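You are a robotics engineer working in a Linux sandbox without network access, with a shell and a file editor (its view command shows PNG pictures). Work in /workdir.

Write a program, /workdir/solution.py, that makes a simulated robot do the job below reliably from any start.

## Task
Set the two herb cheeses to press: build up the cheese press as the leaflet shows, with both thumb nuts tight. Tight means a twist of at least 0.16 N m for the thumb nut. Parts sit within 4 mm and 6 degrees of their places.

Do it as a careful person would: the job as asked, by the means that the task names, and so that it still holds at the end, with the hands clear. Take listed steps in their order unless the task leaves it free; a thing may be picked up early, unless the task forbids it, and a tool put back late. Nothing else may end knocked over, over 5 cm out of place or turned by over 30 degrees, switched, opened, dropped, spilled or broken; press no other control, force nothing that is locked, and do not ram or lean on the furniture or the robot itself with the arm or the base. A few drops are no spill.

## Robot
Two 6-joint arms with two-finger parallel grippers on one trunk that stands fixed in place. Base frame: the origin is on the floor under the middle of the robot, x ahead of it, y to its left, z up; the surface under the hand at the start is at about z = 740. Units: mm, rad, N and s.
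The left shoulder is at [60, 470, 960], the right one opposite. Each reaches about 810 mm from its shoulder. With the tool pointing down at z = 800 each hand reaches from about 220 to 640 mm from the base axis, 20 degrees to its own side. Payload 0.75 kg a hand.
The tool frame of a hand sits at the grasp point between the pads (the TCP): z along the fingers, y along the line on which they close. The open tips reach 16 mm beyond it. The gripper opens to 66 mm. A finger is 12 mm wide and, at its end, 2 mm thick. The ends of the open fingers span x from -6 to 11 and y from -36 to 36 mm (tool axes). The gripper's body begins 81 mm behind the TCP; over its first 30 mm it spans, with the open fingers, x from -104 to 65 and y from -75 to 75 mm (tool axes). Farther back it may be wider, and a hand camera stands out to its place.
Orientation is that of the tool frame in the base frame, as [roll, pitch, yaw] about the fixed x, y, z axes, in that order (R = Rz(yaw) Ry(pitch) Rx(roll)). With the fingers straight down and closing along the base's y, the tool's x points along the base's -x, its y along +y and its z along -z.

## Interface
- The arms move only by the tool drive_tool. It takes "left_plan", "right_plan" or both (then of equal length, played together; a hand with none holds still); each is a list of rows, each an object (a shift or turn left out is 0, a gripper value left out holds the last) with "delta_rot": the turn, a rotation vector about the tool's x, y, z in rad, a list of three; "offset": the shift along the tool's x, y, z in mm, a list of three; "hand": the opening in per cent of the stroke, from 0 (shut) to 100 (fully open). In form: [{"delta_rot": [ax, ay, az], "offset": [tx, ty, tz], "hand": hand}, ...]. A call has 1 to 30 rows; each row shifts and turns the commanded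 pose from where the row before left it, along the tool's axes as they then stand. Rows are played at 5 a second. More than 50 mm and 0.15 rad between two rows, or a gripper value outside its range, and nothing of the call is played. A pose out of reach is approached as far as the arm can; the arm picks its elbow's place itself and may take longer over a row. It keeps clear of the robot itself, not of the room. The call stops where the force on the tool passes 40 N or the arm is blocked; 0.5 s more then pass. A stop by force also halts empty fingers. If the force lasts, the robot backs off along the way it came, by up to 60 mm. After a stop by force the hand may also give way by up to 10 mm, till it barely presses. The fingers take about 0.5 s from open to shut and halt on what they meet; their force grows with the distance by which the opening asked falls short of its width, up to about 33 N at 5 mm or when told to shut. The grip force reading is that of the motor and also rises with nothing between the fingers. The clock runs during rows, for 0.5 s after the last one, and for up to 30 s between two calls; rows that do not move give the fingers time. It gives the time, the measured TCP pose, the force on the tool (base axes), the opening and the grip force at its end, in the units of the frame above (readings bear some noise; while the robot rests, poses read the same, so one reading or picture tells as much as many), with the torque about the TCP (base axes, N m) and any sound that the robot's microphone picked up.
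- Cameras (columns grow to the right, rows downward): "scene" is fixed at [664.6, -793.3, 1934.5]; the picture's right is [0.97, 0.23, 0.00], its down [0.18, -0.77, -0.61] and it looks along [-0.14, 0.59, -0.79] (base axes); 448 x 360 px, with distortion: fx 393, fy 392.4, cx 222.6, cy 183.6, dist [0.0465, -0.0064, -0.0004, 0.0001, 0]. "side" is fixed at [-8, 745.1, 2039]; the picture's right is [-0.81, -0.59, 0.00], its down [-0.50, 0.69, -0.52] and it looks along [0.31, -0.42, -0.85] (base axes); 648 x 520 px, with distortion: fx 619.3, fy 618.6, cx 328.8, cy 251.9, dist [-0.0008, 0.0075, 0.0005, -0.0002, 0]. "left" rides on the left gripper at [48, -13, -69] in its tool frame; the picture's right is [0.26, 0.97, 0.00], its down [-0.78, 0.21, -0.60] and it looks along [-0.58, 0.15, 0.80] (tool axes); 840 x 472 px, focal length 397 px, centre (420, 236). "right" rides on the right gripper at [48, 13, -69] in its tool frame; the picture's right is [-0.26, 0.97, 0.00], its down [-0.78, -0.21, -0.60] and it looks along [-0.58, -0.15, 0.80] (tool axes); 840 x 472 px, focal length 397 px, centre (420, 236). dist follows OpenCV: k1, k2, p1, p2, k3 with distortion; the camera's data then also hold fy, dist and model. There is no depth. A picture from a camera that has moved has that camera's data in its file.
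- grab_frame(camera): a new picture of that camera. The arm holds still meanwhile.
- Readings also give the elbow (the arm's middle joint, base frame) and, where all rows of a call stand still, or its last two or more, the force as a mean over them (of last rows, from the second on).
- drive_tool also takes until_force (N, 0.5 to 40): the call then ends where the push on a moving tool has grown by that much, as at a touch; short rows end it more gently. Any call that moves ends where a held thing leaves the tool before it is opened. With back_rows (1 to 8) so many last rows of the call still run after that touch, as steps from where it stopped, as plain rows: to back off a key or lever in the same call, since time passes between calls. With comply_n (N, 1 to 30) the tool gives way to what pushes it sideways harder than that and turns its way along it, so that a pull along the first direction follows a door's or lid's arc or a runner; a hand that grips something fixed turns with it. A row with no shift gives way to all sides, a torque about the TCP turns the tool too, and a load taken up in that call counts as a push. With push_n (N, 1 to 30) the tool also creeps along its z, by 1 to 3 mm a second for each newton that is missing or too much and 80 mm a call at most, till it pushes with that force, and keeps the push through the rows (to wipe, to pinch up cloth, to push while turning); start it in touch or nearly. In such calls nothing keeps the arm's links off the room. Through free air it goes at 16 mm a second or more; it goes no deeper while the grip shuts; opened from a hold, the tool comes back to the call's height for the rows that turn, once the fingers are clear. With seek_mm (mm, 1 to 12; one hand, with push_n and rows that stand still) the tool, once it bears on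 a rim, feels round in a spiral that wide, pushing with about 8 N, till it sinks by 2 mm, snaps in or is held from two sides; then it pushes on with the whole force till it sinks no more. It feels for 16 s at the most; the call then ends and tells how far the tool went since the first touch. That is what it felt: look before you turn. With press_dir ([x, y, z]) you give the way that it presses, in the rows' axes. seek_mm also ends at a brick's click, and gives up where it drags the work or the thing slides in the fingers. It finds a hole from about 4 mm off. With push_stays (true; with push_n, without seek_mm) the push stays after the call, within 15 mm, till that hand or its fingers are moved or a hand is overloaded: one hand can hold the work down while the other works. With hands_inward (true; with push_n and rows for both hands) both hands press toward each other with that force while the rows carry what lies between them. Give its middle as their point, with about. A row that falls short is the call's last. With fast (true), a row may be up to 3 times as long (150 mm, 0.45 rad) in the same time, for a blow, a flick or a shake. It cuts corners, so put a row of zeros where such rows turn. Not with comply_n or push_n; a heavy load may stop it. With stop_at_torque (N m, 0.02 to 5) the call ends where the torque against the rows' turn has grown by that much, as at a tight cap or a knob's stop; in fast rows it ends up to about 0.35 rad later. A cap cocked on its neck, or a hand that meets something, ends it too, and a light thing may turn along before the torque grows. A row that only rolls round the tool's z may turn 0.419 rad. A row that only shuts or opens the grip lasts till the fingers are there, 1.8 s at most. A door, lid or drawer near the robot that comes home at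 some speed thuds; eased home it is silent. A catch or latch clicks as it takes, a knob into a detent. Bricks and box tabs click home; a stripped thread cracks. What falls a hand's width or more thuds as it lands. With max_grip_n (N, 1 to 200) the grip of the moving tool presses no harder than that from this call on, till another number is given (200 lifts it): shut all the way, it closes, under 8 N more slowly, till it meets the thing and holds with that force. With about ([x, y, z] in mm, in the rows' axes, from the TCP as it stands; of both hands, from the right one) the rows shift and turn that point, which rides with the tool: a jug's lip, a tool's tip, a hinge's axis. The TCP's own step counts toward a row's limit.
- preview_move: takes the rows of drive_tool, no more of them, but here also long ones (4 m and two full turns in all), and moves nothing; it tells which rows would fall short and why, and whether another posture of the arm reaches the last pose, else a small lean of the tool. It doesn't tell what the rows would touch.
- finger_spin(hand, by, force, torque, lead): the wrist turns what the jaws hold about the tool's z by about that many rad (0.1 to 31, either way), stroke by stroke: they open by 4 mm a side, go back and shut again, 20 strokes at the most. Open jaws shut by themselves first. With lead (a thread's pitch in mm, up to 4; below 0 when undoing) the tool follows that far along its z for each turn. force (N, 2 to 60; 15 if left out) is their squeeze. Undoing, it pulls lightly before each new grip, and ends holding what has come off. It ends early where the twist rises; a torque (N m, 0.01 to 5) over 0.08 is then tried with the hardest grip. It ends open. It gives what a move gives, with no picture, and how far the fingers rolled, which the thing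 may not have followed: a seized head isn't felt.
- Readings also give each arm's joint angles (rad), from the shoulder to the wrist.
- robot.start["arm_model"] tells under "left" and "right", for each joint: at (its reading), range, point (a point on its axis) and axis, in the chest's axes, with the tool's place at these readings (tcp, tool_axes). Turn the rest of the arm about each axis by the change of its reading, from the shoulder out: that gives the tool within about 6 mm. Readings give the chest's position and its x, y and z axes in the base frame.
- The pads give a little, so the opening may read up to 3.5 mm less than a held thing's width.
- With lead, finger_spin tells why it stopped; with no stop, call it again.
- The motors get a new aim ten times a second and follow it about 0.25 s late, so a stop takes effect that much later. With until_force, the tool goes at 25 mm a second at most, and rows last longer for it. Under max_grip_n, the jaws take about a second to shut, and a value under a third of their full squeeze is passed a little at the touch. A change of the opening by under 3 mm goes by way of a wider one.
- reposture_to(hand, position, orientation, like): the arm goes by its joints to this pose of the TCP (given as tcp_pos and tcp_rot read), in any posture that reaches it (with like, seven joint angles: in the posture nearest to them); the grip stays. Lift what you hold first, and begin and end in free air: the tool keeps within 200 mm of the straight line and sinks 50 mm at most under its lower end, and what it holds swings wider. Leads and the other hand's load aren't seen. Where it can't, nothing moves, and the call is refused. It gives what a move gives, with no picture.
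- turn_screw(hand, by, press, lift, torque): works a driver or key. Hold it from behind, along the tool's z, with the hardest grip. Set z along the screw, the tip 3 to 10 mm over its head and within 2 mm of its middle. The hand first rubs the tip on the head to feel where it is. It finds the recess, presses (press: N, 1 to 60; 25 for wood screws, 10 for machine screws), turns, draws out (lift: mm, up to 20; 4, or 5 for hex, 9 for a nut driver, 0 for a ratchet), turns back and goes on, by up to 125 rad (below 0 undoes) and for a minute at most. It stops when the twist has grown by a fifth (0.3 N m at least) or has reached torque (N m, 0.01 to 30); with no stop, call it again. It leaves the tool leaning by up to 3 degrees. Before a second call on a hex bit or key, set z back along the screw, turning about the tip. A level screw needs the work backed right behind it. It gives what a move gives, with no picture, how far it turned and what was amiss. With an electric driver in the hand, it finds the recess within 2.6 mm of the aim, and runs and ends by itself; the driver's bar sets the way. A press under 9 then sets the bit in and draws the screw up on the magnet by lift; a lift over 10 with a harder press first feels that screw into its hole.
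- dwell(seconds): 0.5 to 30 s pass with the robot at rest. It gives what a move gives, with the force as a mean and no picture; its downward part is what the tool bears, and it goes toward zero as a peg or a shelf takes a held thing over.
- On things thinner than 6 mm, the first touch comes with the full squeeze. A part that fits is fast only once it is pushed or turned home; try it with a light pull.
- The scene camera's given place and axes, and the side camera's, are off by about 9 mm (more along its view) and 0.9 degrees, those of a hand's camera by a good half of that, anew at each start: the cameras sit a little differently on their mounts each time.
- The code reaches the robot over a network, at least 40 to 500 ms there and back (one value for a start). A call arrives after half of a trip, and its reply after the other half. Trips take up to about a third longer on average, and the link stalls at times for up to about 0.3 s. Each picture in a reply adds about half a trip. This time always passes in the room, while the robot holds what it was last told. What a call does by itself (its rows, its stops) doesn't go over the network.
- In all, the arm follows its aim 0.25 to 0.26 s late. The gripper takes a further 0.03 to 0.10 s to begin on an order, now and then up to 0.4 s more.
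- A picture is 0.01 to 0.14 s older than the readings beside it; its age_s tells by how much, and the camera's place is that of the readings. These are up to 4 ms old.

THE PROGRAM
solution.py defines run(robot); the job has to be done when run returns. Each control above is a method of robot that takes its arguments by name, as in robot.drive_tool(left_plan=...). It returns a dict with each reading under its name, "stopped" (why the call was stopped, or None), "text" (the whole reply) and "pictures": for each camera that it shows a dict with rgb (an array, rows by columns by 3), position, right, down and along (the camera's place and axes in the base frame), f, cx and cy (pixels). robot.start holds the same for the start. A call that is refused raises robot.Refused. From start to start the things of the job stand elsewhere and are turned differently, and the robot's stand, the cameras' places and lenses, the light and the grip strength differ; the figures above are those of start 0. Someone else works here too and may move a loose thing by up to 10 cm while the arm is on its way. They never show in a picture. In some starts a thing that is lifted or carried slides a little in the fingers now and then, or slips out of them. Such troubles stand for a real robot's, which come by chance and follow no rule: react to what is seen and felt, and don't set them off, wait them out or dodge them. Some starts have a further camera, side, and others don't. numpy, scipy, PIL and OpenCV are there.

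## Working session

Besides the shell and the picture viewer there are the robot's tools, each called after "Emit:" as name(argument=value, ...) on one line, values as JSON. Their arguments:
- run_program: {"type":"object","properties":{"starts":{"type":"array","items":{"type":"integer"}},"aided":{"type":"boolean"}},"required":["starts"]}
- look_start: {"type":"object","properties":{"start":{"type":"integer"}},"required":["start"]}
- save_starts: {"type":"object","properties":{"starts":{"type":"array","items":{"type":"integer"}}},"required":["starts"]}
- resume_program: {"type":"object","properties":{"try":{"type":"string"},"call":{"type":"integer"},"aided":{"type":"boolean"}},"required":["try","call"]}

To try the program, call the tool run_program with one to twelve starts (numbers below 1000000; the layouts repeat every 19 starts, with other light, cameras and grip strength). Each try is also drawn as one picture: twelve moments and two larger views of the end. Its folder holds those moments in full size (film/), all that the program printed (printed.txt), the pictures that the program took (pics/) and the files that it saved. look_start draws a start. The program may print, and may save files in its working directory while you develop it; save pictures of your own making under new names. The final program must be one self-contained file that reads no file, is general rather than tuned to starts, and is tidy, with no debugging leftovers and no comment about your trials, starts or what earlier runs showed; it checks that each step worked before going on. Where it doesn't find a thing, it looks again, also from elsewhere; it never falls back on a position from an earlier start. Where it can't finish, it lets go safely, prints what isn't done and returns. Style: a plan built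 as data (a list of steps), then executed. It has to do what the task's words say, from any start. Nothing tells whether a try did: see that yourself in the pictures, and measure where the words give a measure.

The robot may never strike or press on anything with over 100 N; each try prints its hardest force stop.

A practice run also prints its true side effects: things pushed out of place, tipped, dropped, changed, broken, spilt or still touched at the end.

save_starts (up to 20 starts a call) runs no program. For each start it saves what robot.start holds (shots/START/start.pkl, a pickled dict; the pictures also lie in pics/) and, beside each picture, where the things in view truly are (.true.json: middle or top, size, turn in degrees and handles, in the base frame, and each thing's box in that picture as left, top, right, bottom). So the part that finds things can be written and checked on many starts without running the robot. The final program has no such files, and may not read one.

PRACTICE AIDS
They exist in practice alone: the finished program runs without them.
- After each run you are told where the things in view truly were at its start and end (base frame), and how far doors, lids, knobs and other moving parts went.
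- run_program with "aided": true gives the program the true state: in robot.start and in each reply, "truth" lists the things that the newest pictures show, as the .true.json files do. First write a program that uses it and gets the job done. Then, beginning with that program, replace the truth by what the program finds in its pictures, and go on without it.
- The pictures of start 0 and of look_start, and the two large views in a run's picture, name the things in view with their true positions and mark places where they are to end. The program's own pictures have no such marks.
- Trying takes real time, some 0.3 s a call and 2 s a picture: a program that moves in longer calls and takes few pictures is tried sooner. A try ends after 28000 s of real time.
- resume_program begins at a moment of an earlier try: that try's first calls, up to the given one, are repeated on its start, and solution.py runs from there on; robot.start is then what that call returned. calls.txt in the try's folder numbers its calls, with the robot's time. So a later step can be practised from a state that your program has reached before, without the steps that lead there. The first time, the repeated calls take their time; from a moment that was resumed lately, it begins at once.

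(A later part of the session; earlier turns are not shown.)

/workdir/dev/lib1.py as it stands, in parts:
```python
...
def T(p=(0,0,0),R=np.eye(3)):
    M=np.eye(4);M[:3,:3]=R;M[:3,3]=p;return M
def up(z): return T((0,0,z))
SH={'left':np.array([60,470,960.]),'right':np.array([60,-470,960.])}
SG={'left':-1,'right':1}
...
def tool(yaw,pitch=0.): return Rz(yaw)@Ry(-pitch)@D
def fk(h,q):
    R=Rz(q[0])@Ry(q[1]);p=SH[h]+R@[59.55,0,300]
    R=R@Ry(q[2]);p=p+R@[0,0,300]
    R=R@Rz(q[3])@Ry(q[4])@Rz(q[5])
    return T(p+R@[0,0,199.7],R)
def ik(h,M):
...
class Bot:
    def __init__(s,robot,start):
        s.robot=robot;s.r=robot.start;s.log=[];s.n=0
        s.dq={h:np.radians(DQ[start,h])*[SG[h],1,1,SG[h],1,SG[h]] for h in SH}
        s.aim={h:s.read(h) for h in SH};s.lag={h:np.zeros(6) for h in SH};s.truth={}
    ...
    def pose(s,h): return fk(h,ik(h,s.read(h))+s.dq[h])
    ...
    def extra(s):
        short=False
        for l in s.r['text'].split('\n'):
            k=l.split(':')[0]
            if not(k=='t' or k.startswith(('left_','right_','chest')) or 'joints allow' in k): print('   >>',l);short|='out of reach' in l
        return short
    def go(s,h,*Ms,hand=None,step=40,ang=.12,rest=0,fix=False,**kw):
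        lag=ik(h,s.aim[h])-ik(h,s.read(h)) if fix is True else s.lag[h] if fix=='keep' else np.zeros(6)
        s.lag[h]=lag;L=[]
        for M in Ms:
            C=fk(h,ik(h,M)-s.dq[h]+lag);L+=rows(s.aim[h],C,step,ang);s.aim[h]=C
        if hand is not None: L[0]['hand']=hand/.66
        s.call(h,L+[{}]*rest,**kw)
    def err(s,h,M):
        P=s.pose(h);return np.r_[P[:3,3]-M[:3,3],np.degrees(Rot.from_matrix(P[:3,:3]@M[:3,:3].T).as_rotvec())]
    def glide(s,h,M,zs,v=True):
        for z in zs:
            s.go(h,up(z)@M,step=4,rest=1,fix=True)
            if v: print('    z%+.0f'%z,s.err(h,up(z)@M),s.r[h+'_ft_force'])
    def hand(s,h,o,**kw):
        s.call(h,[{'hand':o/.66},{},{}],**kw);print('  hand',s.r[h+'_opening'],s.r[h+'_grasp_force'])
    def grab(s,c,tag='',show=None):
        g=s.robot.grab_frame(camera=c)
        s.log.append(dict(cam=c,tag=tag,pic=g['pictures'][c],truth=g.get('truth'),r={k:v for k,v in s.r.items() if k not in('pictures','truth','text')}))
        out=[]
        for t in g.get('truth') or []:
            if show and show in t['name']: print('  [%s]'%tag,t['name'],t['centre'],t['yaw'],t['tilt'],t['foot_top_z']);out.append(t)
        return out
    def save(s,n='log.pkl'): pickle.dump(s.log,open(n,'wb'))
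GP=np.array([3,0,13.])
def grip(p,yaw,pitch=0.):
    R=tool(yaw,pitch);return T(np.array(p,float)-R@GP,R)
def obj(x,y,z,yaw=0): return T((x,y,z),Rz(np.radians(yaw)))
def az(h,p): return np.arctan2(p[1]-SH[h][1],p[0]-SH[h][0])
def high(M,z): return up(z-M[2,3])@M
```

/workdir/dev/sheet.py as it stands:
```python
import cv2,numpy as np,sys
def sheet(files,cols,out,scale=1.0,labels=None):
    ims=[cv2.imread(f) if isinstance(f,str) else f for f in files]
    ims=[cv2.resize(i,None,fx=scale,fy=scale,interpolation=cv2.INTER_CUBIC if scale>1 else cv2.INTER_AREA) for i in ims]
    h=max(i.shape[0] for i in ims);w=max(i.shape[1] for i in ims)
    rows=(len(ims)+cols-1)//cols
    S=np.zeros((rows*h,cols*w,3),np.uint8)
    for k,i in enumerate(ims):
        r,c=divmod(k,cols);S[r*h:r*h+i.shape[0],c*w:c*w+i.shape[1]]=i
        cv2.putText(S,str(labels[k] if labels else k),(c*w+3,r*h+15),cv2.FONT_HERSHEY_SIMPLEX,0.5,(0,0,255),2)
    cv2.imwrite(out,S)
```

View /workdir/view/a.png

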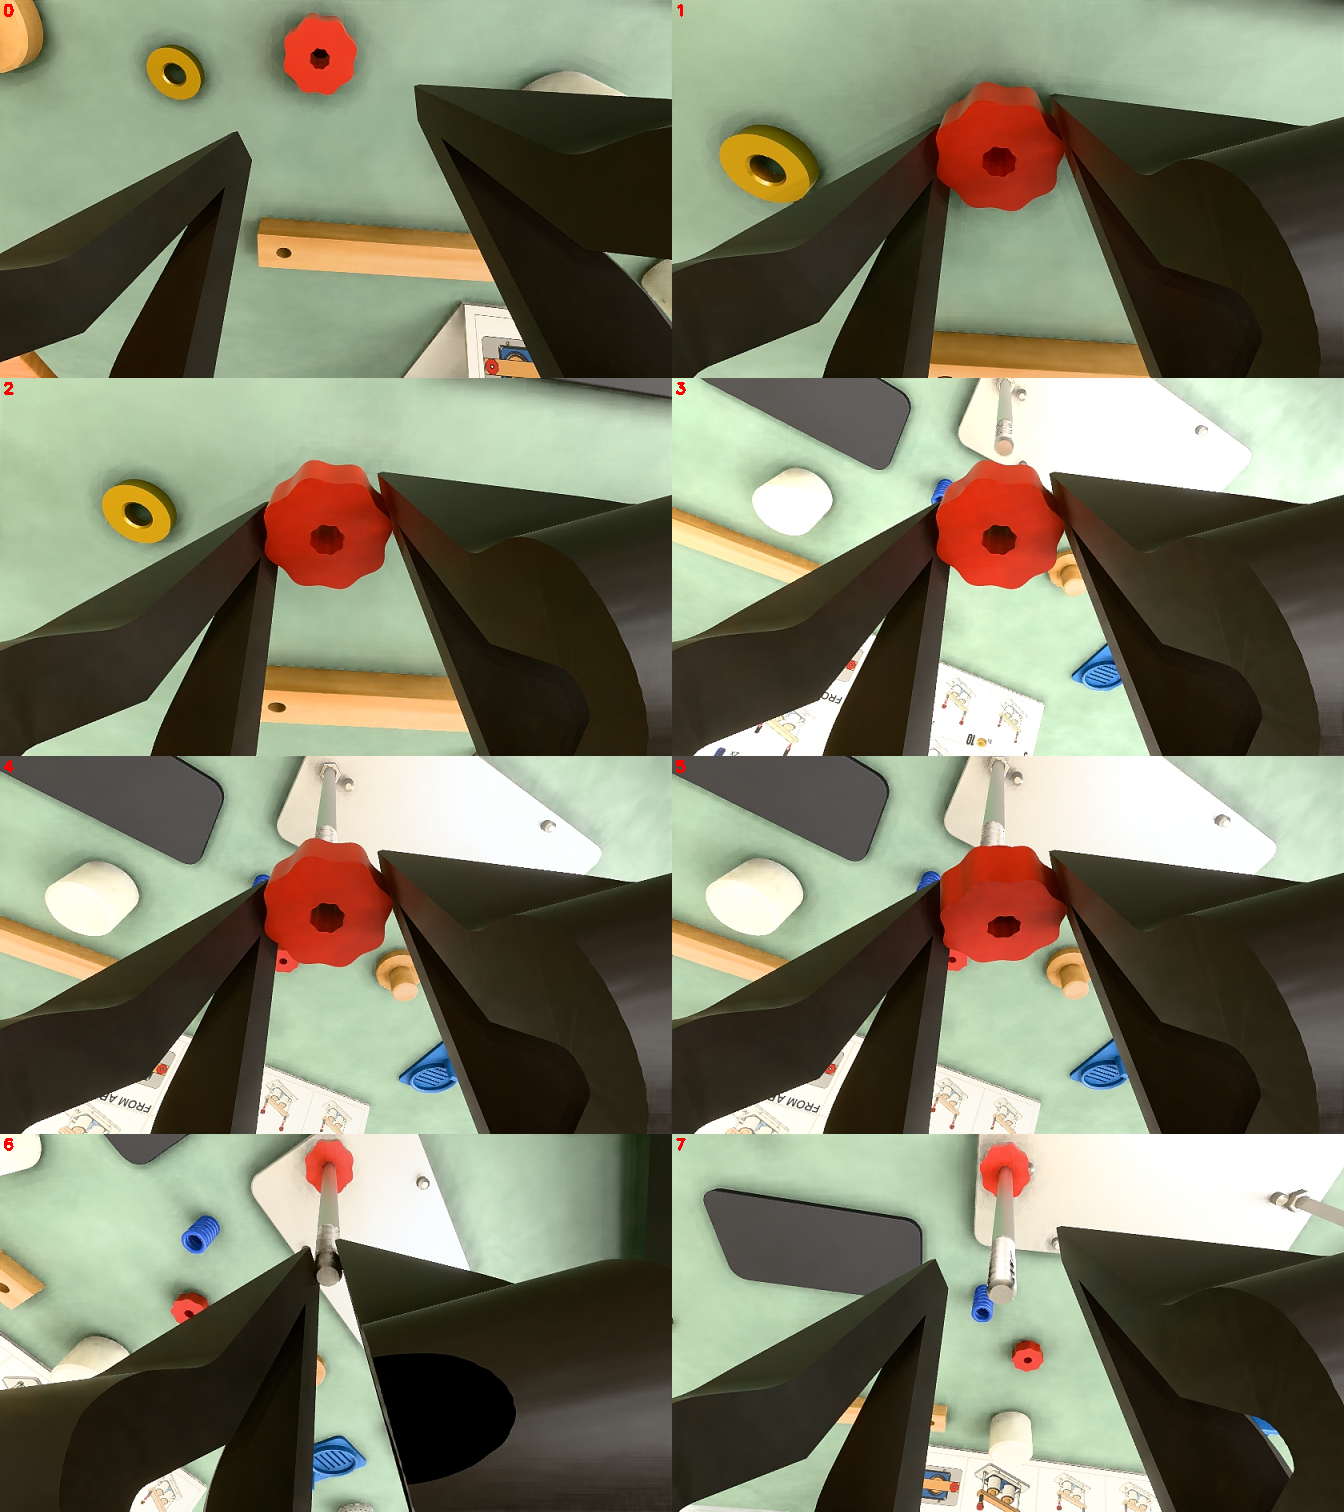

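```bash
cd /workdir/dev; cat > ../solution.py <<'E'
import sys
sys.path.insert(0,'/workdir/dev')
from lib1 import *
r=np.radians
def run(robot):
    b=Bot(robot,11);h='right'
    b.go('left',T([250,520,1000],tool(0.)))
    B=obj(356,-46,740,-87);rod=(B@[105,0,181,1])[:3];print(rod)
    A=grip((530,-396,740+4),r(90)+r(-67.5))
    b.go(h,high(b.pose(h),960),high(A,960),up(70)@A,hand=50)
    b.go(h,up(25)@A,step=10);b.glide(h,A,[12,5,0])
    b.hand(h,0)
    b.go(h,up(40)@A,step=10,rest=2)
    P=grip(rod+[0,0,4],az(h,rod))
    b.go(h,high(A,990),high(P,990),up(55)@P,step=30);E=[]
    for z in (40,30,20):
        b.glide(h,P,[z]);t=[t for t in b.grab(h,'hover','nut') if t['centre'][2]>900][0]
        E.append(np.array(t['centre'])-[0,0,5]-(b.pose(h)@[*GP,1])[:3])
    print(E);P=T(-np.mean(E,0))@P
    b.glide(h,P,[12,8,5,3,2]);b.grab(h,'near','nut')
    for z in (0,-2,-4,-6,-9,-12,-15,-18):
        b.go(h,up(z)@P,fix='keep',rest=1);print(z,b.err(h,P),b.r[h+'_ft_force'])
        if b.err(h,P)[2]-z>7: break
    b.grab(h,'on','nut');print('CALLS',b.n)
    for k in range(2):
        b.r=robot.finger_spin(hand=h,by=6.28,force=15,torque=0.2,lead=1.25);b.extra();print(b.r['stopped'],b.err(h,P),b.r[h+'_ft_torque'],b.r['t'])
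        b.grab(h,'spun','nut')
    b.save()
E
```

```text
(no output)
```

Emit:
run_program(starts=[11], aided=true)

```text
start 11: the program ran to its end; ended at 100 s after 32 calls; force stops 0; side effects: none; picture: runs/012_start11/film.png
truly, at the start (base frame, mm): cheese press base middle [356.0, -46.0, 830.0], turned -87.0 degrees; whey tray middle [404.0, 235.0, 751.0], turned -96.0 degrees; draining grid middle [583.0, 191.0, 757.0], turned 3.0 degrees; pressing bar middle [655.0, -302.0, 748.0], turned 91.0 degrees; cheese mould middle [585.0, 357.0, 770.0], turned 177.0 degrees; herb cheese middle [658.0, -98.0, 763.0], turned 74.0 degrees; wooden follower middle [487.0, 16.0, 760.0], turned 140.0 degrees; press spring middle [348.0, -323.0, 758.0], turned 91.0 degrees; brass washer middle [279.0, -378.0, 743.0], turned -150.0 degrees; cheese mould middle [462.0, 439.0, 770.0], turned 60.0 degrees; herb cheese middle [550.0, -272.0, 763.0], turned 175.0 degrees; wooden follower middle [532.0, -544.0, 760.0], turned -180.0 degrees; press spring middle [471.0, -154.0, 758.0], turned 37.0 degrees; brass washer middle [549.0, -463.0, 743.0], turned -7.0 degrees; thumb nut middle [532.0, -102.0, 749.0], turned -152.0 degrees; thumb nut middle [530.0, -396.0, 749.0], turned 90.0 degrees
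truly, at the end (base frame, mm): cheese press base middle [355.0, -46.0, 830.0], turned -87.0 degrees; whey tray middle [404.0, 235.0, 751.0], turned -96.0 degrees; draining grid middle [583.0, 191.0, 757.0], turned 3.0 degrees; pressing bar middle [655.0, -302.0, 748.0], turned 91.0 degrees; cheese mould middle [585.0, 357.0, 770.0], turned 177.0 degrees; herb cheese middle [658.0, -98.0, 763.0], turned 74.0 degrees; wooden follower middle [487.0, 16.0, 760.0], turned 140.0 degrees; press spring middle [348.0, -323.0, 758.0], turned 91.0 degrees; brass washer middle [279.0, -378.0, 743.0], turned -150.0 degrees; cheese mould middle [462.0, 439.0, 770.0], turned 60.0 degrees; herb cheese middle [550.0, -272.0, 763.0], turned 175.0 degrees; wooden follower middle [532.0, -544.0, 760.0], turned -180.0 degrees; press spring middle [471.0, -154.0, 758.0], turned 37.0 degrees; brass washer middle [549.0, -463.0, 743.0], turned -7.0 degrees; thumb nut middle [532.0, -102.0, 749.0], turned -152.0 degrees; thumb nut middle [360.0, -151.0, 925.0], turned 125.0 degrees
[ 361.5  -150.86  921.  ]
    z+12 [ 0.31  0.71 -1.25  0.08 -0.34  0.37] [0.3, -0.2, 1.0]
    z+5 [-2.4  -0.35 -2.02 -0.1   0.43  0.09] [-0.2, 0.1, 1.6]
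    z+0 [-1.34  0.17 -0.35 -0.03  0.26  0.01] [-1.6, -0.1, 0.9]
  hand 30.7 22.2
    z+40 [ 2.85  0.96  5.23  0.34 -0.53 -0.12] [1.0, -0.4, 0.8]
  [hover] thumb nut [532.0, -102.0, 749.0] -152.0 0 [740.0, 758.0]
  [hover] thumb nut [367.0, -148.0, 974.0] 115.0 1 [965.0, 984.0]
    z+30 [ 1.18 -0.31  0.83  0.12 -0.25  0.01] [-0.6, 0.5, 2.2]
  [hover] thumb nut [532.0, -102.0, 749.0] -152.0 0 [740.0, 758.0]
  [hover] thumb nut [365.0, -150.0, 960.0] 115.0 0 [951.0, 969.0]
    z+20 [ 0.3  -0.78  0.5   0.03 -0.03  0.02] [0.4, -0.2, 1.2]
  [hover] thumb nut [532.0, -102.0, 749.0] -152.0 0 [740.0, 758.0]
  [hover] thumb nut [364.0, -150.0, 950.0] 115.0 0 [941.0, 959.0]
[array([ 2.54,  1.82, -1.2 ]), array([ 2.27,  1.14, -0.81]), array([ 2.2 ,  1.63, -0.5 ])]
    z+12 [-0.47  0.79 -0.7  -0.14  0.02  0.14] [1.0, 0.6, 0.4]
    z+8 [-0.91  0.51 -0.51 -0.13  0.02  0.08] [-0.1, -1.0, 0.3]
    z+5 [-0.99  1.02 -0.98  0.06  0.18 -0.16] [0.7, 0.3, 0.5]
    z+3 [-1.1   1.03 -0.08  0.07  0.18 -0.26] [0.5, 1.3, 1.6]
    z+2 [-1.1   0.25 -0.75 -0.02  0.12 -0.  ] [0.2, 0.6, 1.1]
  [near] thumb nut [532.0, -102.0, 749.0] -152.0 0 [740.0, 758.0]
  [near] thumb nut [361.0, -151.0, 931.0] 115.0 0 [922.0, 940.0]
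0 [-0.71 -0.01 -0.22  0.02 -0.08  0.03] [0.4, 1.2, 1.1]
-2 [-0.14  0.01 -1.43  0.1  -0.15  0.06] [0.2, 0.9, 0.9]
-4 [ 0.02  0.44 -2.64  0.19 -0.23  0.08] [1.2, 1.2, 5.3]
-6 [ 0.12  0.44 -2.64  0.19 -0.23  0.08] [-1.2, 0.5, 8.5]
-9 [ 0.22  0.45 -2.74  0.23 -0.27 -0.03] [-1.9, -0.9, 11.5]
-12 [ 0.29  0.49 -2.85  0.48 -0.51  0.01] [-2.3, -2.1, 13.5]
  [on] thumb nut [532.0, -102.0, 749.0] -152.0 0 [740.0, 758.0]
  [on] thumb nut [361.0, -151.0, 927.0] 116.0 0 [918.0, 936.0]
CALLS 23
   >> fingers rolled: 6.283
   >> strokes: 4
None [-1.1   0.1  -6.96 -0.66  0.32  1.13] [0.04, -0.04, 0.02] 70.0
  [spun] thumb nut [532.0, -102.0, 749.0] -152.0 0 [740.0, 758.0]
  [spun] thumb nut [361.0, -151.0, 926.0] 124.0 0 [917.0, 935.0]
   >> fingers rolled: 6.283
   >> strokes: 4
None [ -3.65  -2.79 -15.77  -0.68   0.5    2.93] [0.05, 0.0, 0.03] 99.1
  [spun] thumb nut [532.0, -102.0, 749.0] -152.0 0 [740.0, 758.0]
  [spun] thumb nut [360.0, -151.0, 925.0] 125.0 0 [916.0, 934.0]
```

```bash
cd /workdir/dev; sed -i "s/np.radians(DQ\[start,h\])/np.radians(DQ.get((start,h),[0]*6))/" lib1.py; cat > ../solution.py <<'E'
import sys
sys.path.insert(0,'/workdir/dev')
from lib1 import *
r=np.radians
V=[(-25,290,1080,0,-15),(5,290,1080,0,-15),(32,290,1080,0,-15),(58,330,1080,0,-15),(40,400,1010,0,15),(20,450,1020,75,0),(35,430,1020,-85,10)]
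def run(robot):
    b=Bot(robot,-1)
    def view(h,a,rad,z,hd,p):
        s=SG[h];a=r(a)*s
        return T([60+rad*np.cos(a),SH[h][1]+rad*np.sin(a),z],tool(a+r(hd)*s,r(p)))
    def jm(h,M):
        q0,q1=ik(h,b.pose(h)),ik(h,M);n=int(abs(q1-q0).max()/.3)+1
        b.go(h,*[fk(h,q0+(q1-q0)*(i+1)/n) for i in range(n)],rest=2,hand=66)
    for h in SH:
        b.go(h,high(b.pose(h),1060));jm(h,view(h,*V[0]))
    for h in SH:
        for v in V: jm(h,view(h,*v));b.grab(h)
        jm(h,view(h,*V[0]))
    b.save()
E
```

```text
(no output)
```

Emit:
run_program(starts=[0,3,4,10,12,14,15,16,17,7], aided=true)

```text
start 0: the program ran to its end; ended at 61 s after 36 calls; force stops 0; side effects: none; picture: runs/013_start0/film.png
truly, at the start (base frame, mm): cheese press base middle [462.0, 111.0, 830.0], turned -88.0 degrees; whey tray middle [377.0, 380.0, 751.0], turned 116.0 degrees; draining grid middle [556.0, 411.0, 757.0], turned -84.0 degrees; pressing bar middle [660.0, -122.0, 748.0], turned -93.0 degrees; cheese mould middle [711.0, 325.0, 770.0], turned -90.0 degrees; herb cheese middle [627.0, 200.0, 763.0], turned -71.0 degrees; wooden follower middle [449.0, -313.0, 760.0], turned -93.0 degrees; press spring middle [671.0, -397.0, 758.0], turned -148.0 degrees; cheese mould middle [417.0, 582.0, 770.0], turned 97.0 degrees; herb cheese middle [559.0, -118.0, 763.0], turned 107.0 degrees; wooden follower middle [599.0, 77.0, 760.0], turned 92.0 degrees; press spring middle [615.0, -278.0, 758.0], turned 55.0 degrees; brass washer middle [693.0, -294.0, 743.0], turned -138.0 degrees; thumb nut middle [599.0, 10.0, 749.0], turned -102.0 degrees; thumb nut middle [285.0, -253.0, 749.0], turned 118.0 degrees; cheese slate middle [450.0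, -140.0, 744.0], turned -90.0 degrees
truly, at the end (base frame, mm): cheese press base middle [462.0, 111.0, 830.0], turned -88.0 degrees; whey tray middle [377.0, 380.0, 751.0], turned 116.0 degrees; draining grid middle [556.0, 411.0, 757.0], turned -84.0 degrees; pressing bar middle [660.0, -122.0, 748.0], turned -93.0 degrees; cheese mould middle [711.0, 325.0, 770.0], turned -90.0 degrees; herb cheese middle [627.0, 200.0, 763.0], turned -71.0 degrees; wooden follower middle [449.0, -313.0, 760.0], turned -93.0 degrees; press spring middle [671.0, -397.0, 758.0], turned -148.0 degrees; brass washer middle [288.0, -54.0, 743.0], turned -68.0 degrees; cheese mould middle [417.0, 582.0, 770.0], turned 97.0 degrees; herb cheese middle [559.0, -118.0, 763.0], turned 107.0 degrees; wooden follower middle [599.0, 77.0, 760.0], turned 92.0 degrees; press spring middle [615.0, -278.0, 758.0], turned 55.0 degrees; brass washer middle [693.0, -294.0, 743.0], turned -138.0 degrees; thumb nut middle [599.0, 10.0, 749.0], turned -102.0 degrees; thumb nut middle [285.0, -253.0, 749.0], turned 118.0 degrees

start 3: the program ran to its end; ended at 76 s after 36 calls; force stops 0; side effects: none; picture: runs/013_start3/film.png
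truly, at the start (base frame, mm): cheese press base middle [437.0, -115.0, 830.0], turned -163.0 degrees; whey tray middle [383.0, 125.0, 751.0], turned -95.0 degrees; draining grid middle [588.0, 87.0, 757.0], turned 75.0 degrees; pressing bar middle [280.0, -536.0, 748.0], turned -70.0 degrees; cheese mould middle [383.0, 353.0, 770.0], turned 54.0 degrees; herb cheese middle [425.0, -316.0, 771.0], turned 3.0 degrees; wooden follower middle [558.0, -367.0, 760.0], turned -88.0 degrees; press spring middle [725.0, -494.0, 758.0], turned -110.0 degrees; brass washer middle [647.0, -613.0, 743.0], turned 160.0 degrees; cheese mould middle [583.0, 311.0, 770.0], turned 114.0 degrees; herb cheese middle [516.0, -501.0, 763.0], turned 5.0 degrees; wooden follower middle [542.0, -674.0, 760.0], turned -49.0 degrees; press spring middle [603.0, -576.0, 758.0], turned -127.0 degrees; brass washer middle [636.0, -261.0, 743.0], turned 41.0 degrees; thumb nut middle [383.0, -561.0, 749.0], turned -34.0 degrees; thumb nut middle [282.0, -265.0, 749.0], turned -29.0 degrees
truly, at the end (base frame, mm): cheese press base middle [437.0, -115.0, 830.0], turned -163.0 degrees; whey tray middle [383.0, 125.0, 751.0], turned -95.0 degrees; draining grid middle [588.0, 87.0, 757.0], turned 75.0 degrees; pressing bar middle [280.0, -536.0, 748.0], turned -70.0 degrees; cheese mould middle [383.0, 353.0, 770.0], turned 54.0 degrees; herb cheese middle [425.0, -316.0, 771.0], turned 3.0 degrees; wooden follower middle [558.0, -367.0, 760.0], turned -88.0 degrees; press spring middle [725.0, -494.0, 758.0], turned -110.0 degrees; brass washer middle [647.0, -613.0, 743.0], turned 160.0 degrees; cheese mould middle [583.0, 311.0, 770.0], turned 114.0 degrees; herb cheese middle [516.0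, -501.0, 763.0], turned 5.0 degrees; wooden follower middle [542.0, -674.0, 760.0], turned -49.0 degrees; press spring middle [603.0, -576.0, 758.0], turned -127.0 degrees; brass washer middle [636.0, -261.0, 743.0], turned 41.0 degrees; thumb nut middle [383.0, -561.0, 749.0], turned -34.0 degrees; thumb nut middle [282.0, -265.0, 749.0], turned -29.0 degrees
UNREACH 647.262412212806

start 4: the program ran to its end; ended at 60 s after 36 calls; force stops 0; side effects: none; picture: runs/013_start4/film.png
truly, at the start (base frame, mm): cheese press base middle [461.0, -50.0, 830.0], turned 42.0 degrees; whey tray middle [401.0, 191.0, 751.0], turned 178.0 degrees; draining grid middle [587.0, 190.0, 757.0], turned -105.0 degrees; pressing bar middle [641.0, -417.0, 748.0], turned 91.0 degrees; cheese mould middle [529.0, 483.0, 770.0], turned -165.0 degrees; herb cheese middle [340.0, -380.0, 763.0], turned 57.0 degrees; wooden follower middle [545.0, -235.0, 760.0], turned -83.0 degrees; press spring middle [657.0, -49.0, 758.0], turned -71.0 degrees; brass washer middle [266.0, -438.0, 743.0], turned 133.0 degrees; cheese mould middle [302.0, 299.0, 770.0], turned -37.0 degrees; herb cheese middle [479.0, -425.0, 763.0], turned -29.0 degrees; wooden follower middle [566.0, -313.0, 760.0], turned 93.0 degrees; press spring middle [697.0, -314.0, 758.0], turned -77.0 degrees; brass washer middle [580.0, -397.0, 743.0], turned 34.0 degrees; thumb nut middle [656.0, -118.0, 749.0], turned -20.0 degrees; thumb nut middle [311.0, -216.0, 749.0], turned 123.0 degrees
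truly, at the end (base frame, mm): cheese press base middle [461.0, -50.0, 830.0], turned 42.0 degrees; whey tray middle [401.0, 191.0, 751.0], turned 178.0 degrees; draining grid middle [587.0, 190.0, 757.0], turned -105.0 degrees; pressing bar middle [641.0, -417.0, 748.0], turned 91.0 degrees; cheese mould middle [529.0, 483.0, 770.0], turned -165.0 degrees; herb cheese middle [340.0, -380.0, 763.0], turned 57.0 degrees; wooden follower middle [545.0, -235.0, 760.0], turned -83.0 degrees; press spring middle [657.0, -49.0, 758.0], turned -71.0 degrees; brass washer middle [266.0, -438.0, 743.0], turned 133.0 degrees; cheese mould middle [302.0, 299.0, 770.0], turned -37.0 degrees; herb cheese middle [479.0, -425.0, 763.0], turned -29.0 degrees; wooden follower middle [566.0, -313.0, 760.0], turned 93.0 degrees; press spring middle [697.0, -314.0, 758.0], turned -77.0 degrees; brass washer middle [580.0, -397.0, 743.0], turned 34.0 degrees; thumb nut middle [656.0, -118.0, 749.0], turned -20.0 degrees; thumb nut middle [311.0, -216.0, 749.0], turned 123.0 degrees
UNREACH 622.6604121347806

start 10: the program ran to its end; ended at 60 s after 36 calls; force stops 0; side effects: none; picture: runs/013_start10/film.png
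truly, at the start (base frame, mm): cheese press base middle [363.0, -53.0, 830.0], turned 179.0 degrees; whey tray middle [506.0, 149.0, 751.0], turned -90.0 degrees; draining grid middle [654.0, 50.0, 757.0], turned -58.0 degrees; pressing bar middle [622.0, -462.0, 748.0], turned -89.0 degrees; cheese mould middle [377.0, 174.0, 770.0], turned 108.0 degrees; herb cheese middle [715.0, -128.0, 763.0], turned -147.0 degrees; wooden follower middle [658.0, -254.0, 760.0], turned -77.0 degrees; press spring middle [719.0, -291.0, 758.0], turned 10.0 degrees; brass washer middle [436.0, -542.0, 743.0], turned -25.0 degrees; cheese mould middle [678.0, 389.0, 770.0], turned -37.0 degrees; herb cheese middle [462.0, -188.0, 763.0], turned -106.0 degrees; wooden follower middle [615.0, -125.0, 760.0], turned 75.0 degrees; press spring middle [429.0, -592.0, 758.0], turned 2.0 degrees; brass washer middle [533.0, -469.0, 743.0], turned -82.0 degrees; thumb nut middle [651.0, -645.0, 749.0], turned 71.0 degrees; thumb nut middle [307.0, -249.0, 749.0], turned 48.0 degrees
truly, at the end (base frame, mm): cheese press base middle [363.0, -53.0, 830.0], turned 179.0 degrees; whey tray middle [506.0, 149.0, 751.0], turned -90.0 degrees; draining grid middle [654.0, 50.0, 757.0], turned -58.0 degrees; pressing bar middle [622.0, -462.0, 748.0], turned -89.0 degrees; cheese mould middle [377.0, 174.0, 770.0], turned 108.0 degrees; herb cheese middle [715.0, -128.0, 763.0], turned -147.0 degrees; wooden follower middle [658.0, -254.0, 760.0], turned -77.0 degrees; press spring middle [719.0, -291.0, 758.0], turned 10.0 degrees; brass washer middle [436.0, -542.0, 743.0], turned -25.0 degrees; cheese mould middle [678.0, 389.0, 770.0], turned -37.0 degrees; herb cheese middle [462.0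, -188.0, 763.0], turned -106.0 degrees; wooden follower middle [615.0, -125.0, 760.0], turned 75.0 degrees; press spring middle [429.0, -592.0, 758.0], turned 2.0 degrees; brass washer middle [533.0, -469.0, 743.0], turned -82.0 degrees; thumb nut middle [651.0, -645.0, 749.0], turned 71.0 degrees; thumb nut middle [307.0, -249.0, 749.0], turned 48.0 degrees
UNREACH 611.9797145595712

start 12: the program ran to its end; ended at 62 s after 36 calls; force stops 0; side effects: none; picture: runs/013_start12/film.png
truly, at the start (base frame, mm): cheese press base middle [499.0, -37.0, 830.0], turned -88.0 degrees; whey tray middle [325.0, 241.0, 751.0], turned -107.0 degrees; draining grid middle [644.0, 235.0, 757.0], turned 170.0 degrees; pressing bar middle [625.0, -279.0, 748.0], turned -83.0 degrees; cheese mould middle [502.0, 186.0, 770.0], turned -31.0 degrees; herb cheese middle [640.0, -95.0, 763.0], turned 53.0 degrees; wooden follower middle [547.0, -221.0, 760.0], turned -104.0 degrees; press spring middle [581.0, -457.0, 758.0], turned 149.0 degrees; brass washer middle [433.0, -435.0, 743.0], turned 131.0 degrees; cheese mould middle [567.0, 372.0, 770.0], turned -112.0 degrees; herb cheese middle [368.0, 69.0, 763.0], turned -16.0 degrees; wooden follower middle [327.0, -512.0, 760.0], turned -138.0 degrees; press spring middle [558.0, -353.0, 758.0], turned -140.0 degrees; brass washer middle [613.0, -577.0, 743.0], turned 145.0 degrees; thumb nut middle [341.0, -378.0, 749.0], turned 103.0 degrees; thumb nut middle [633.0, -473.0, 749.0], turned -77.0 degrees
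truly, at the end (base frame, mm): cheese press base middle [499.0, -37.0, 830.0], turned -88.0 degrees; whey tray middle [325.0, 241.0, 751.0], turned -107.0 degrees; draining grid middle [644.0, 235.0, 757.0], turned 170.0 degrees; pressing bar middle [625.0, -279.0, 748.0], turned -83.0 degrees; cheese mould middle [502.0, 186.0, 770.0], turned -31.0 degrees; herb cheese middle [640.0, -95.0, 763.0], turned 53.0 degrees; wooden follower middle [547.0, -221.0, 760.0], turned -104.0 degrees; press spring middle [581.0, -457.0, 758.0], turned 149.0 degrees; brass washer middle [433.0, -435.0, 743.0], turned 131.0 degrees; cheese mould middle [567.0, 372.0, 770.0], turned -112.0 degrees; herb cheese middle [368.0, 69.0, 763.0], turned -16.0 degrees; wooden follower middle [327.0, -512.0, 760.0], turned -138.0 degrees; press spring middle [558.0, -353.0, 758.0], turned -140.0 degrees; brass washer middle [613.0, -577.0, 743.0], turned 145.0 degrees; thumb nut middle [341.0, -378.0, 749.0], turned 103.0 degrees; thumb nut middle [633.0, -473.0, 749.0], turned -77.0 degrees

start 14: the program ran to its end; ended at 65 s after 36 calls; force stops 0; side effects: none; picture: runs/013_start14/film.png
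truly, at the start (base frame, mm): cheese press base middle [497.0, -17.0, 830.0], turned -94.0 degrees; whey tray middle [341.0, 217.0, 751.0], turned -81.0 degrees; draining grid middle [658.0, 172.0, 757.0], turned 92.0 degrees; pressing bar middle [686.0, -440.0, 748.0], turned -2.0 degrees; cheese mould middle [572.0, 414.0, 770.0], turned -35.0 degrees; herb cheese middle [321.0, -349.0, 763.0], turned 146.0 degrees; wooden follower middle [661.0, -254.0, 760.0], turned 162.0 degrees; press spring middle [272.0, -136.0, 758.0], turned -90.0 degrees; brass washer middle [317.0, -492.0, 743.0], turned -69.0 degrees; cheese mould middle [463.0, 320.0, 770.0], turned -17.0 degrees; herb cheese middle [375.0, -47.0, 763.0], turned 126.0 degrees; wooden follower middle [559.0, -575.0, 760.0], turned 73.0 degrees; press spring middle [277.0, -497.0, 758.0], turned 2.0 degrees; brass washer middle [565.0, -275.0, 743.0], turned 150.0 degrees; thumb nut middle [639.0, -106.0, 749.0], turned 96.0 degrees; thumb nut middle [464.0, -456.0, 749.0], turned 121.0 degrees
truly, at the end (base frame, mm): cheese press base middle [497.0, -17.0, 830.0], turned -94.0 degrees; whey tray middle [341.0, 217.0, 751.0], turned -81.0 degrees; draining grid middle [658.0, 172.0, 757.0], turned 92.0 degrees; pressing bar middle [686.0, -440.0, 748.0], turned -2.0 degrees; cheese mould middle [572.0, 414.0, 770.0], turned -35.0 degrees; herb cheese middle [321.0, -349.0, 763.0], turned 146.0 degrees; wooden follower middle [661.0, -254.0, 760.0], turned 162.0 degrees; press spring middle [272.0, -136.0, 758.0], turned -90.0 degrees; brass washer middle [317.0, -492.0, 743.0], turned -69.0 degrees; cheese mould middle [463.0, 320.0, 770.0], turned -17.0 degrees; herb cheese middle [375.0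, -47.0, 763.0], turned 126.0 degrees; wooden follower middle [559.0, -575.0, 760.0], turned 73.0 degrees; press spring middle [277.0, -497.0, 758.0], turned 2.0 degrees; brass washer middle [565.0, -275.0, 743.0], turned 150.0 degrees; thumb nut middle [639.0, -106.0, 749.0], turned 96.0 degrees; thumb nut middle [464.0, -456.0, 749.0], turned 121.0 degrees

start 15: the program ran to its end; ended at 64 s after 36 calls; force stops 0; side effects: none; picture: runs/013_start15/film.png
truly, at the start (base frame, mm): cheese press base middle [402.0, 43.0, 830.0], turned 171.0 degrees; whey tray middle [445.0, 196.0, 751.0], turned 8.0 degrees; draining grid middle [628.0, 214.0, 757.0], turned -100.0 degrees; pressing bar middle [736.0, -383.0, 748.0], turned -115.0 degrees; cheese mould middle [539.0, 427.0, 770.0], turned -105.0 degrees; herb cheese middle [643.0, 11.0, 763.0], turned 124.0 degrees; wooden follower middle [507.0, -101.0, 760.0], turned 117.0 degrees; press spring middle [424.0, -408.0, 758.0], turned -128.0 degrees; brass washer middle [607.0, -351.0, 743.0], turned -130.0 degrees; cheese mould middle [425.0, 361.0, 770.0], turned -86.0 degrees; herb cheese middle [294.0, -154.0, 763.0], turned -175.0 degrees; wooden follower middle [538.0, -280.0, 760.0], turned 96.0 degrees; press spring middle [662.0, -199.0, 758.0], turned -92.0 degrees; brass washer middle [374.0, -335.0, 743.0], turned -118.0 degrees; thumb nut middle [289.0, -426.0, 749.0], turned 20.0 degrees; thumb nut middle [499.0, -519.0, 749.0], turned -80.0 degrees
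truly, at the end (base frame, mm): cheese press base middle [402.0, 43.0, 830.0], turned 171.0 degrees; whey tray middle [445.0, 196.0, 751.0], turned 8.0 degrees; draining grid middle [628.0, 214.0, 757.0], turned -100.0 degrees; pressing bar middle [736.0, -383.0, 748.0], turned -115.0 degrees; cheese mould middle [539.0, 427.0, 770.0], turned -105.0 degrees; herb cheese middle [643.0, 11.0, 763.0], turned 124.0 degrees; wooden follower middle [507.0, -101.0, 760.0], turned 117.0 degrees; press spring middle [424.0, -408.0, 758.0], turned -128.0 degrees; brass washer middle [607.0, -351.0, 743.0], turned -130.0 degrees; cheese mould middle [425.0, 361.0, 770.0], turned -86.0 degrees; herb cheese middle [294.0, -154.0, 763.0], turned -175.0 degrees; wooden follower middle [538.0, -280.0, 760.0], turned 96.0 degrees; press spring middle [662.0, -199.0, 758.0], turned -92.0 degrees; brass washer middle [374.0, -335.0, 743.0], turned -118.0 degrees; thumb nut middle [289.0, -426.0, 749.0], turned 20.0 degrees; thumb nut middle [499.0, -519.0, 749.0], turned -80.0 degrees

start 16: the program ran to its end; ended at 62 s after 36 calls; force stops 0; side effects: none; picture: runs/013_start16/film.png
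truly, at the start (base frame, mm): cheese press base middle [446.0, -102.0, 830.0], turned 11.0 degrees; whey tray middle [472.0, 146.0, 751.0], turned 129.0 degrees; draining grid middle [723.0, 253.0, 757.0], turned 20.0 degrees; pressing bar middle [736.0, -345.0, 748.0], turned 13.0 degrees; cheese mould middle [613.0, 83.0, 770.0], turned 94.0 degrees; herb cheese middle [355.0, -312.0, 763.0], turned 145.0 degrees; wooden follower middle [289.0, -489.0, 760.0], turned -83.0 degrees; press spring middle [572.0, -525.0, 758.0], turned 135.0 degrees; brass washer middle [300.0, -387.0, 743.0], turned -86.0 degrees; cheese mould middle [565.0, 416.0, 770.0], turned -38.0 degrees; herb cheese middle [510.0, -279.0, 767.0], turned 105.0 degrees; wooden follower middle [629.0, -3.0, 760.0], turned 107.0 degrees; press spring middle [521.0, -370.0, 758.0], turned -1.0 degrees; brass washer middle [630.0, -478.0, 743.0], turned 67.0 degrees; thumb nut middle [601.0, -241.0, 749.0], turned -31.0 degrees; thumb nut middle [519.0, -483.0, 749.0], turned -51.0 degrees
truly, at the end (base frame, mm): cheese press base middle [446.0, -102.0, 830.0], turned 11.0 degrees; whey tray middle [472.0, 146.0, 751.0], turned 129.0 degrees; draining grid middle [723.0, 253.0, 757.0], turned 20.0 degrees; pressing bar middle [736.0, -345.0, 748.0], turned 13.0 degrees; cheese mould middle [613.0, 83.0, 770.0], turned 94.0 degrees; herb cheese middle [355.0, -312.0, 763.0], turned 145.0 degrees; wooden follower middle [289.0, -489.0, 760.0], turned -83.0 degrees; press spring middle [572.0, -525.0, 758.0], turned 135.0 degrees; brass washer middle [300.0, -387.0, 743.0], turned -86.0 degrees; cheese mould middle [565.0, 416.0, 770.0], turned -38.0 degrees; herb cheese middle [510.0, -279.0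, 767.0], turned 105.0 degrees; wooden follower middle [629.0, -3.0, 760.0], turned 107.0 degrees; press spring middle [521.0, -370.0, 758.0], turned -1.0 degrees; brass washer middle [630.0, -478.0, 743.0], turned 67.0 degrees; thumb nut middle [601.0, -241.0, 749.0], turned -31.0 degrees; thumb nut middle [519.0, -483.0, 749.0], turned -51.0 degrees
UNREACH 633.7950731992761

start 17: the program ran to its end; ended at 57 s after 36 calls; force stops 0; side effects: none; picture: runs/013_start17/film.png
truly, at the start (base frame, mm): cheese press base middle [403.0, 104.0, 830.0], turned 119.0 degrees; whey tray middle [370.0, 356.0, 751.0], turned 153.0 degrees; draining grid middle [659.0, 305.0, 757.0], turned 161.0 degrees; pressing bar middle [672.0, -266.0, 748.0], turned 94.0 degrees; cheese mould middle [614.0, 456.0, 770.0], turned -96.0 degrees; herb cheese middle [559.0, -252.0, 767.0], turned -126.0 degrees; wooden follower middle [588.0, 124.0, 760.0], turned -56.0 degrees; press spring middle [546.0, -331.0, 758.0], turned -3.0 degrees; brass washer middle [597.0, -361.0, 743.0], turned 67.0 degrees; cheese mould middle [682.0, 549.0, 770.0], turned 19.0 degrees; herb cheese middle [394.0, -246.0, 763.0], turned 103.0 degrees; wooden follower middle [624.0, 18.0, 760.0], turned 70.0 degrees; press spring middle [521.0, -377.0, 758.0], turned -63.0 degrees; brass washer middle [621.0, -106.0, 743.0], turned 109.0 degrees; thumb nut middle [298.0, -76.0, 749.0], turned -82.0 degrees; thumb nut middle [489.0, -428.0, 749.0], turned -18.0 degrees
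truly, at the end (base frame, mm): cheese press base middle [403.0, 104.0, 830.0], turned 119.0 degrees; whey tray middle [370.0, 356.0, 751.0], turned 153.0 degrees; draining grid middle [659.0, 305.0, 757.0], turned 161.0 degrees; pressing bar middle [672.0, -266.0, 748.0], turned 94.0 degrees; cheese mould middle [614.0, 456.0, 770.0], turned -96.0 degrees; herb cheese middle [559.0, -252.0, 767.0], turned -126.0 degrees; wooden follower middle [588.0, 124.0, 760.0], turned -56.0 degrees; press spring middle [546.0, -331.0, 758.0], turned -3.0 degrees; brass washer middle [597.0, -361.0, 743.0], turned 67.0 degrees; cheese mould middle [682.0, 549.0, 770.0], turned 19.0 degrees; herb cheese middle [394.0, -246.0, 763.0], turned 103.0 degrees; wooden follower middle [624.0, 18.0, 760.0], turned 70.0 degrees; press spring middle [521.0, -377.0, 758.0], turned -63.0 degrees; brass washer middle [621.0, -106.0, 743.0], turned 109.0 degrees; thumb nut middle [298.0, -76.0, 749.0], turned -82.0 degrees; thumb nut middle [489.0, -428.0, 749.0], turned -18.0 degrees

start 7: the program ran to its end; ended at 60 s after 36 calls; force stops 0; side effects: none; picture: runs/013_start7/film.png
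truly, at the start (base frame, mm): cheese press base middle [516.0, -60.0, 830.0], turned -86.0 degrees; whey tray middle [361.0, 275.0, 751.0], turned 166.0 degrees; draining grid middle [536.0, 234.0, 757.0], turned -104.0 degrees; pressing bar middle [624.0, -285.0, 748.0], turned -87.0 degrees; cheese mould middle [658.0, 197.0, 770.0], turned -160.0 degrees; herb cheese middle [431.0, -323.0, 771.0], turned 112.0 degrees; wooden follower middle [767.0, -441.0, 760.0], turned 108.0 degrees; press spring middle [413.0, -427.0, 758.0], turned -179.0 degrees; brass washer middle [564.0, -541.0, 743.0], turned 69.0 degrees; cheese mould middle [547.0, 433.0, 770.0], turned 47.0 degrees; herb cheese middle [376.0, -60.0, 763.0], turned -13.0 degrees; wooden follower middle [447.0, -508.0, 760.0], turned -8.0 degrees; press spring middle [705.0, -322.0, 758.0], turned -50.0 degrees; brass washer middle [563.0, -411.0, 743.0], turned 132.0 degrees; thumb nut middle [527.0, -303.0, 749.0], turned 67.0 degrees; thumb nut middle [344.0, -496.0, 749.0], turned -36.0 degrees
truly, at the end (base frame, mm): cheese press base middle [516.0, -60.0, 830.0], turned -86.0 degrees; whey tray middle [361.0, 275.0, 751.0], turned 166.0 degrees; draining grid middle [536.0, 234.0, 757.0], turned -104.0 degrees; pressing bar middle [624.0, -285.0, 748.0], turned -87.0 degrees; cheese mould middle [658.0, 197.0, 770.0], turned -160.0 degrees; herb cheese middle [431.0, -323.0, 771.0], turned 112.0 degrees; wooden follower middle [767.0, -441.0, 760.0], turned 108.0 degrees; press spring middle [413.0, -427.0, 758.0], turned -179.0 degrees; brass washer middle [564.0, -541.0, 743.0], turned 69.0 degrees; cheese mould middle [547.0, 433.0, 770.0], turned 47.0 degrees; herb cheese middle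 [376.0, -60.0, 763.0], turned -13.0 degrees; wooden follower middle [447.0, -508.0, 760.0], turned -8.0 degrees; press spring middle [705.0, -322.0, 758.0], turned -50.0 degrees; brass washer middle [563.0, -411.0, 743.0], turned 132.0 degrees; thumb nut middle [527.0, -303.0, 749.0], turned 67.0 degrees; thumb nut middle [344.0, -496.0, 749.0], turned -36.0 degrees
```

```bash
cd /workdir/dev; python - <<'E'
from sheet import sheet
import glob
f=sorted(glob.glob('/workdir/runs/013_start15/pics/*_left.png'))[1:]+sorted(glob.glob('/workdir/runs/013_start15/pics/*_right.png'))[1:]
for s in (4,10,12,14,16,17):
    f+=[sorted(glob.glob(f'/workdir/runs/013_start{s}/pics/*_right.png'))[3]]
sheet(f,4,'/workdir/view/a.png',0.55)
E
```

```text
(no output)
```

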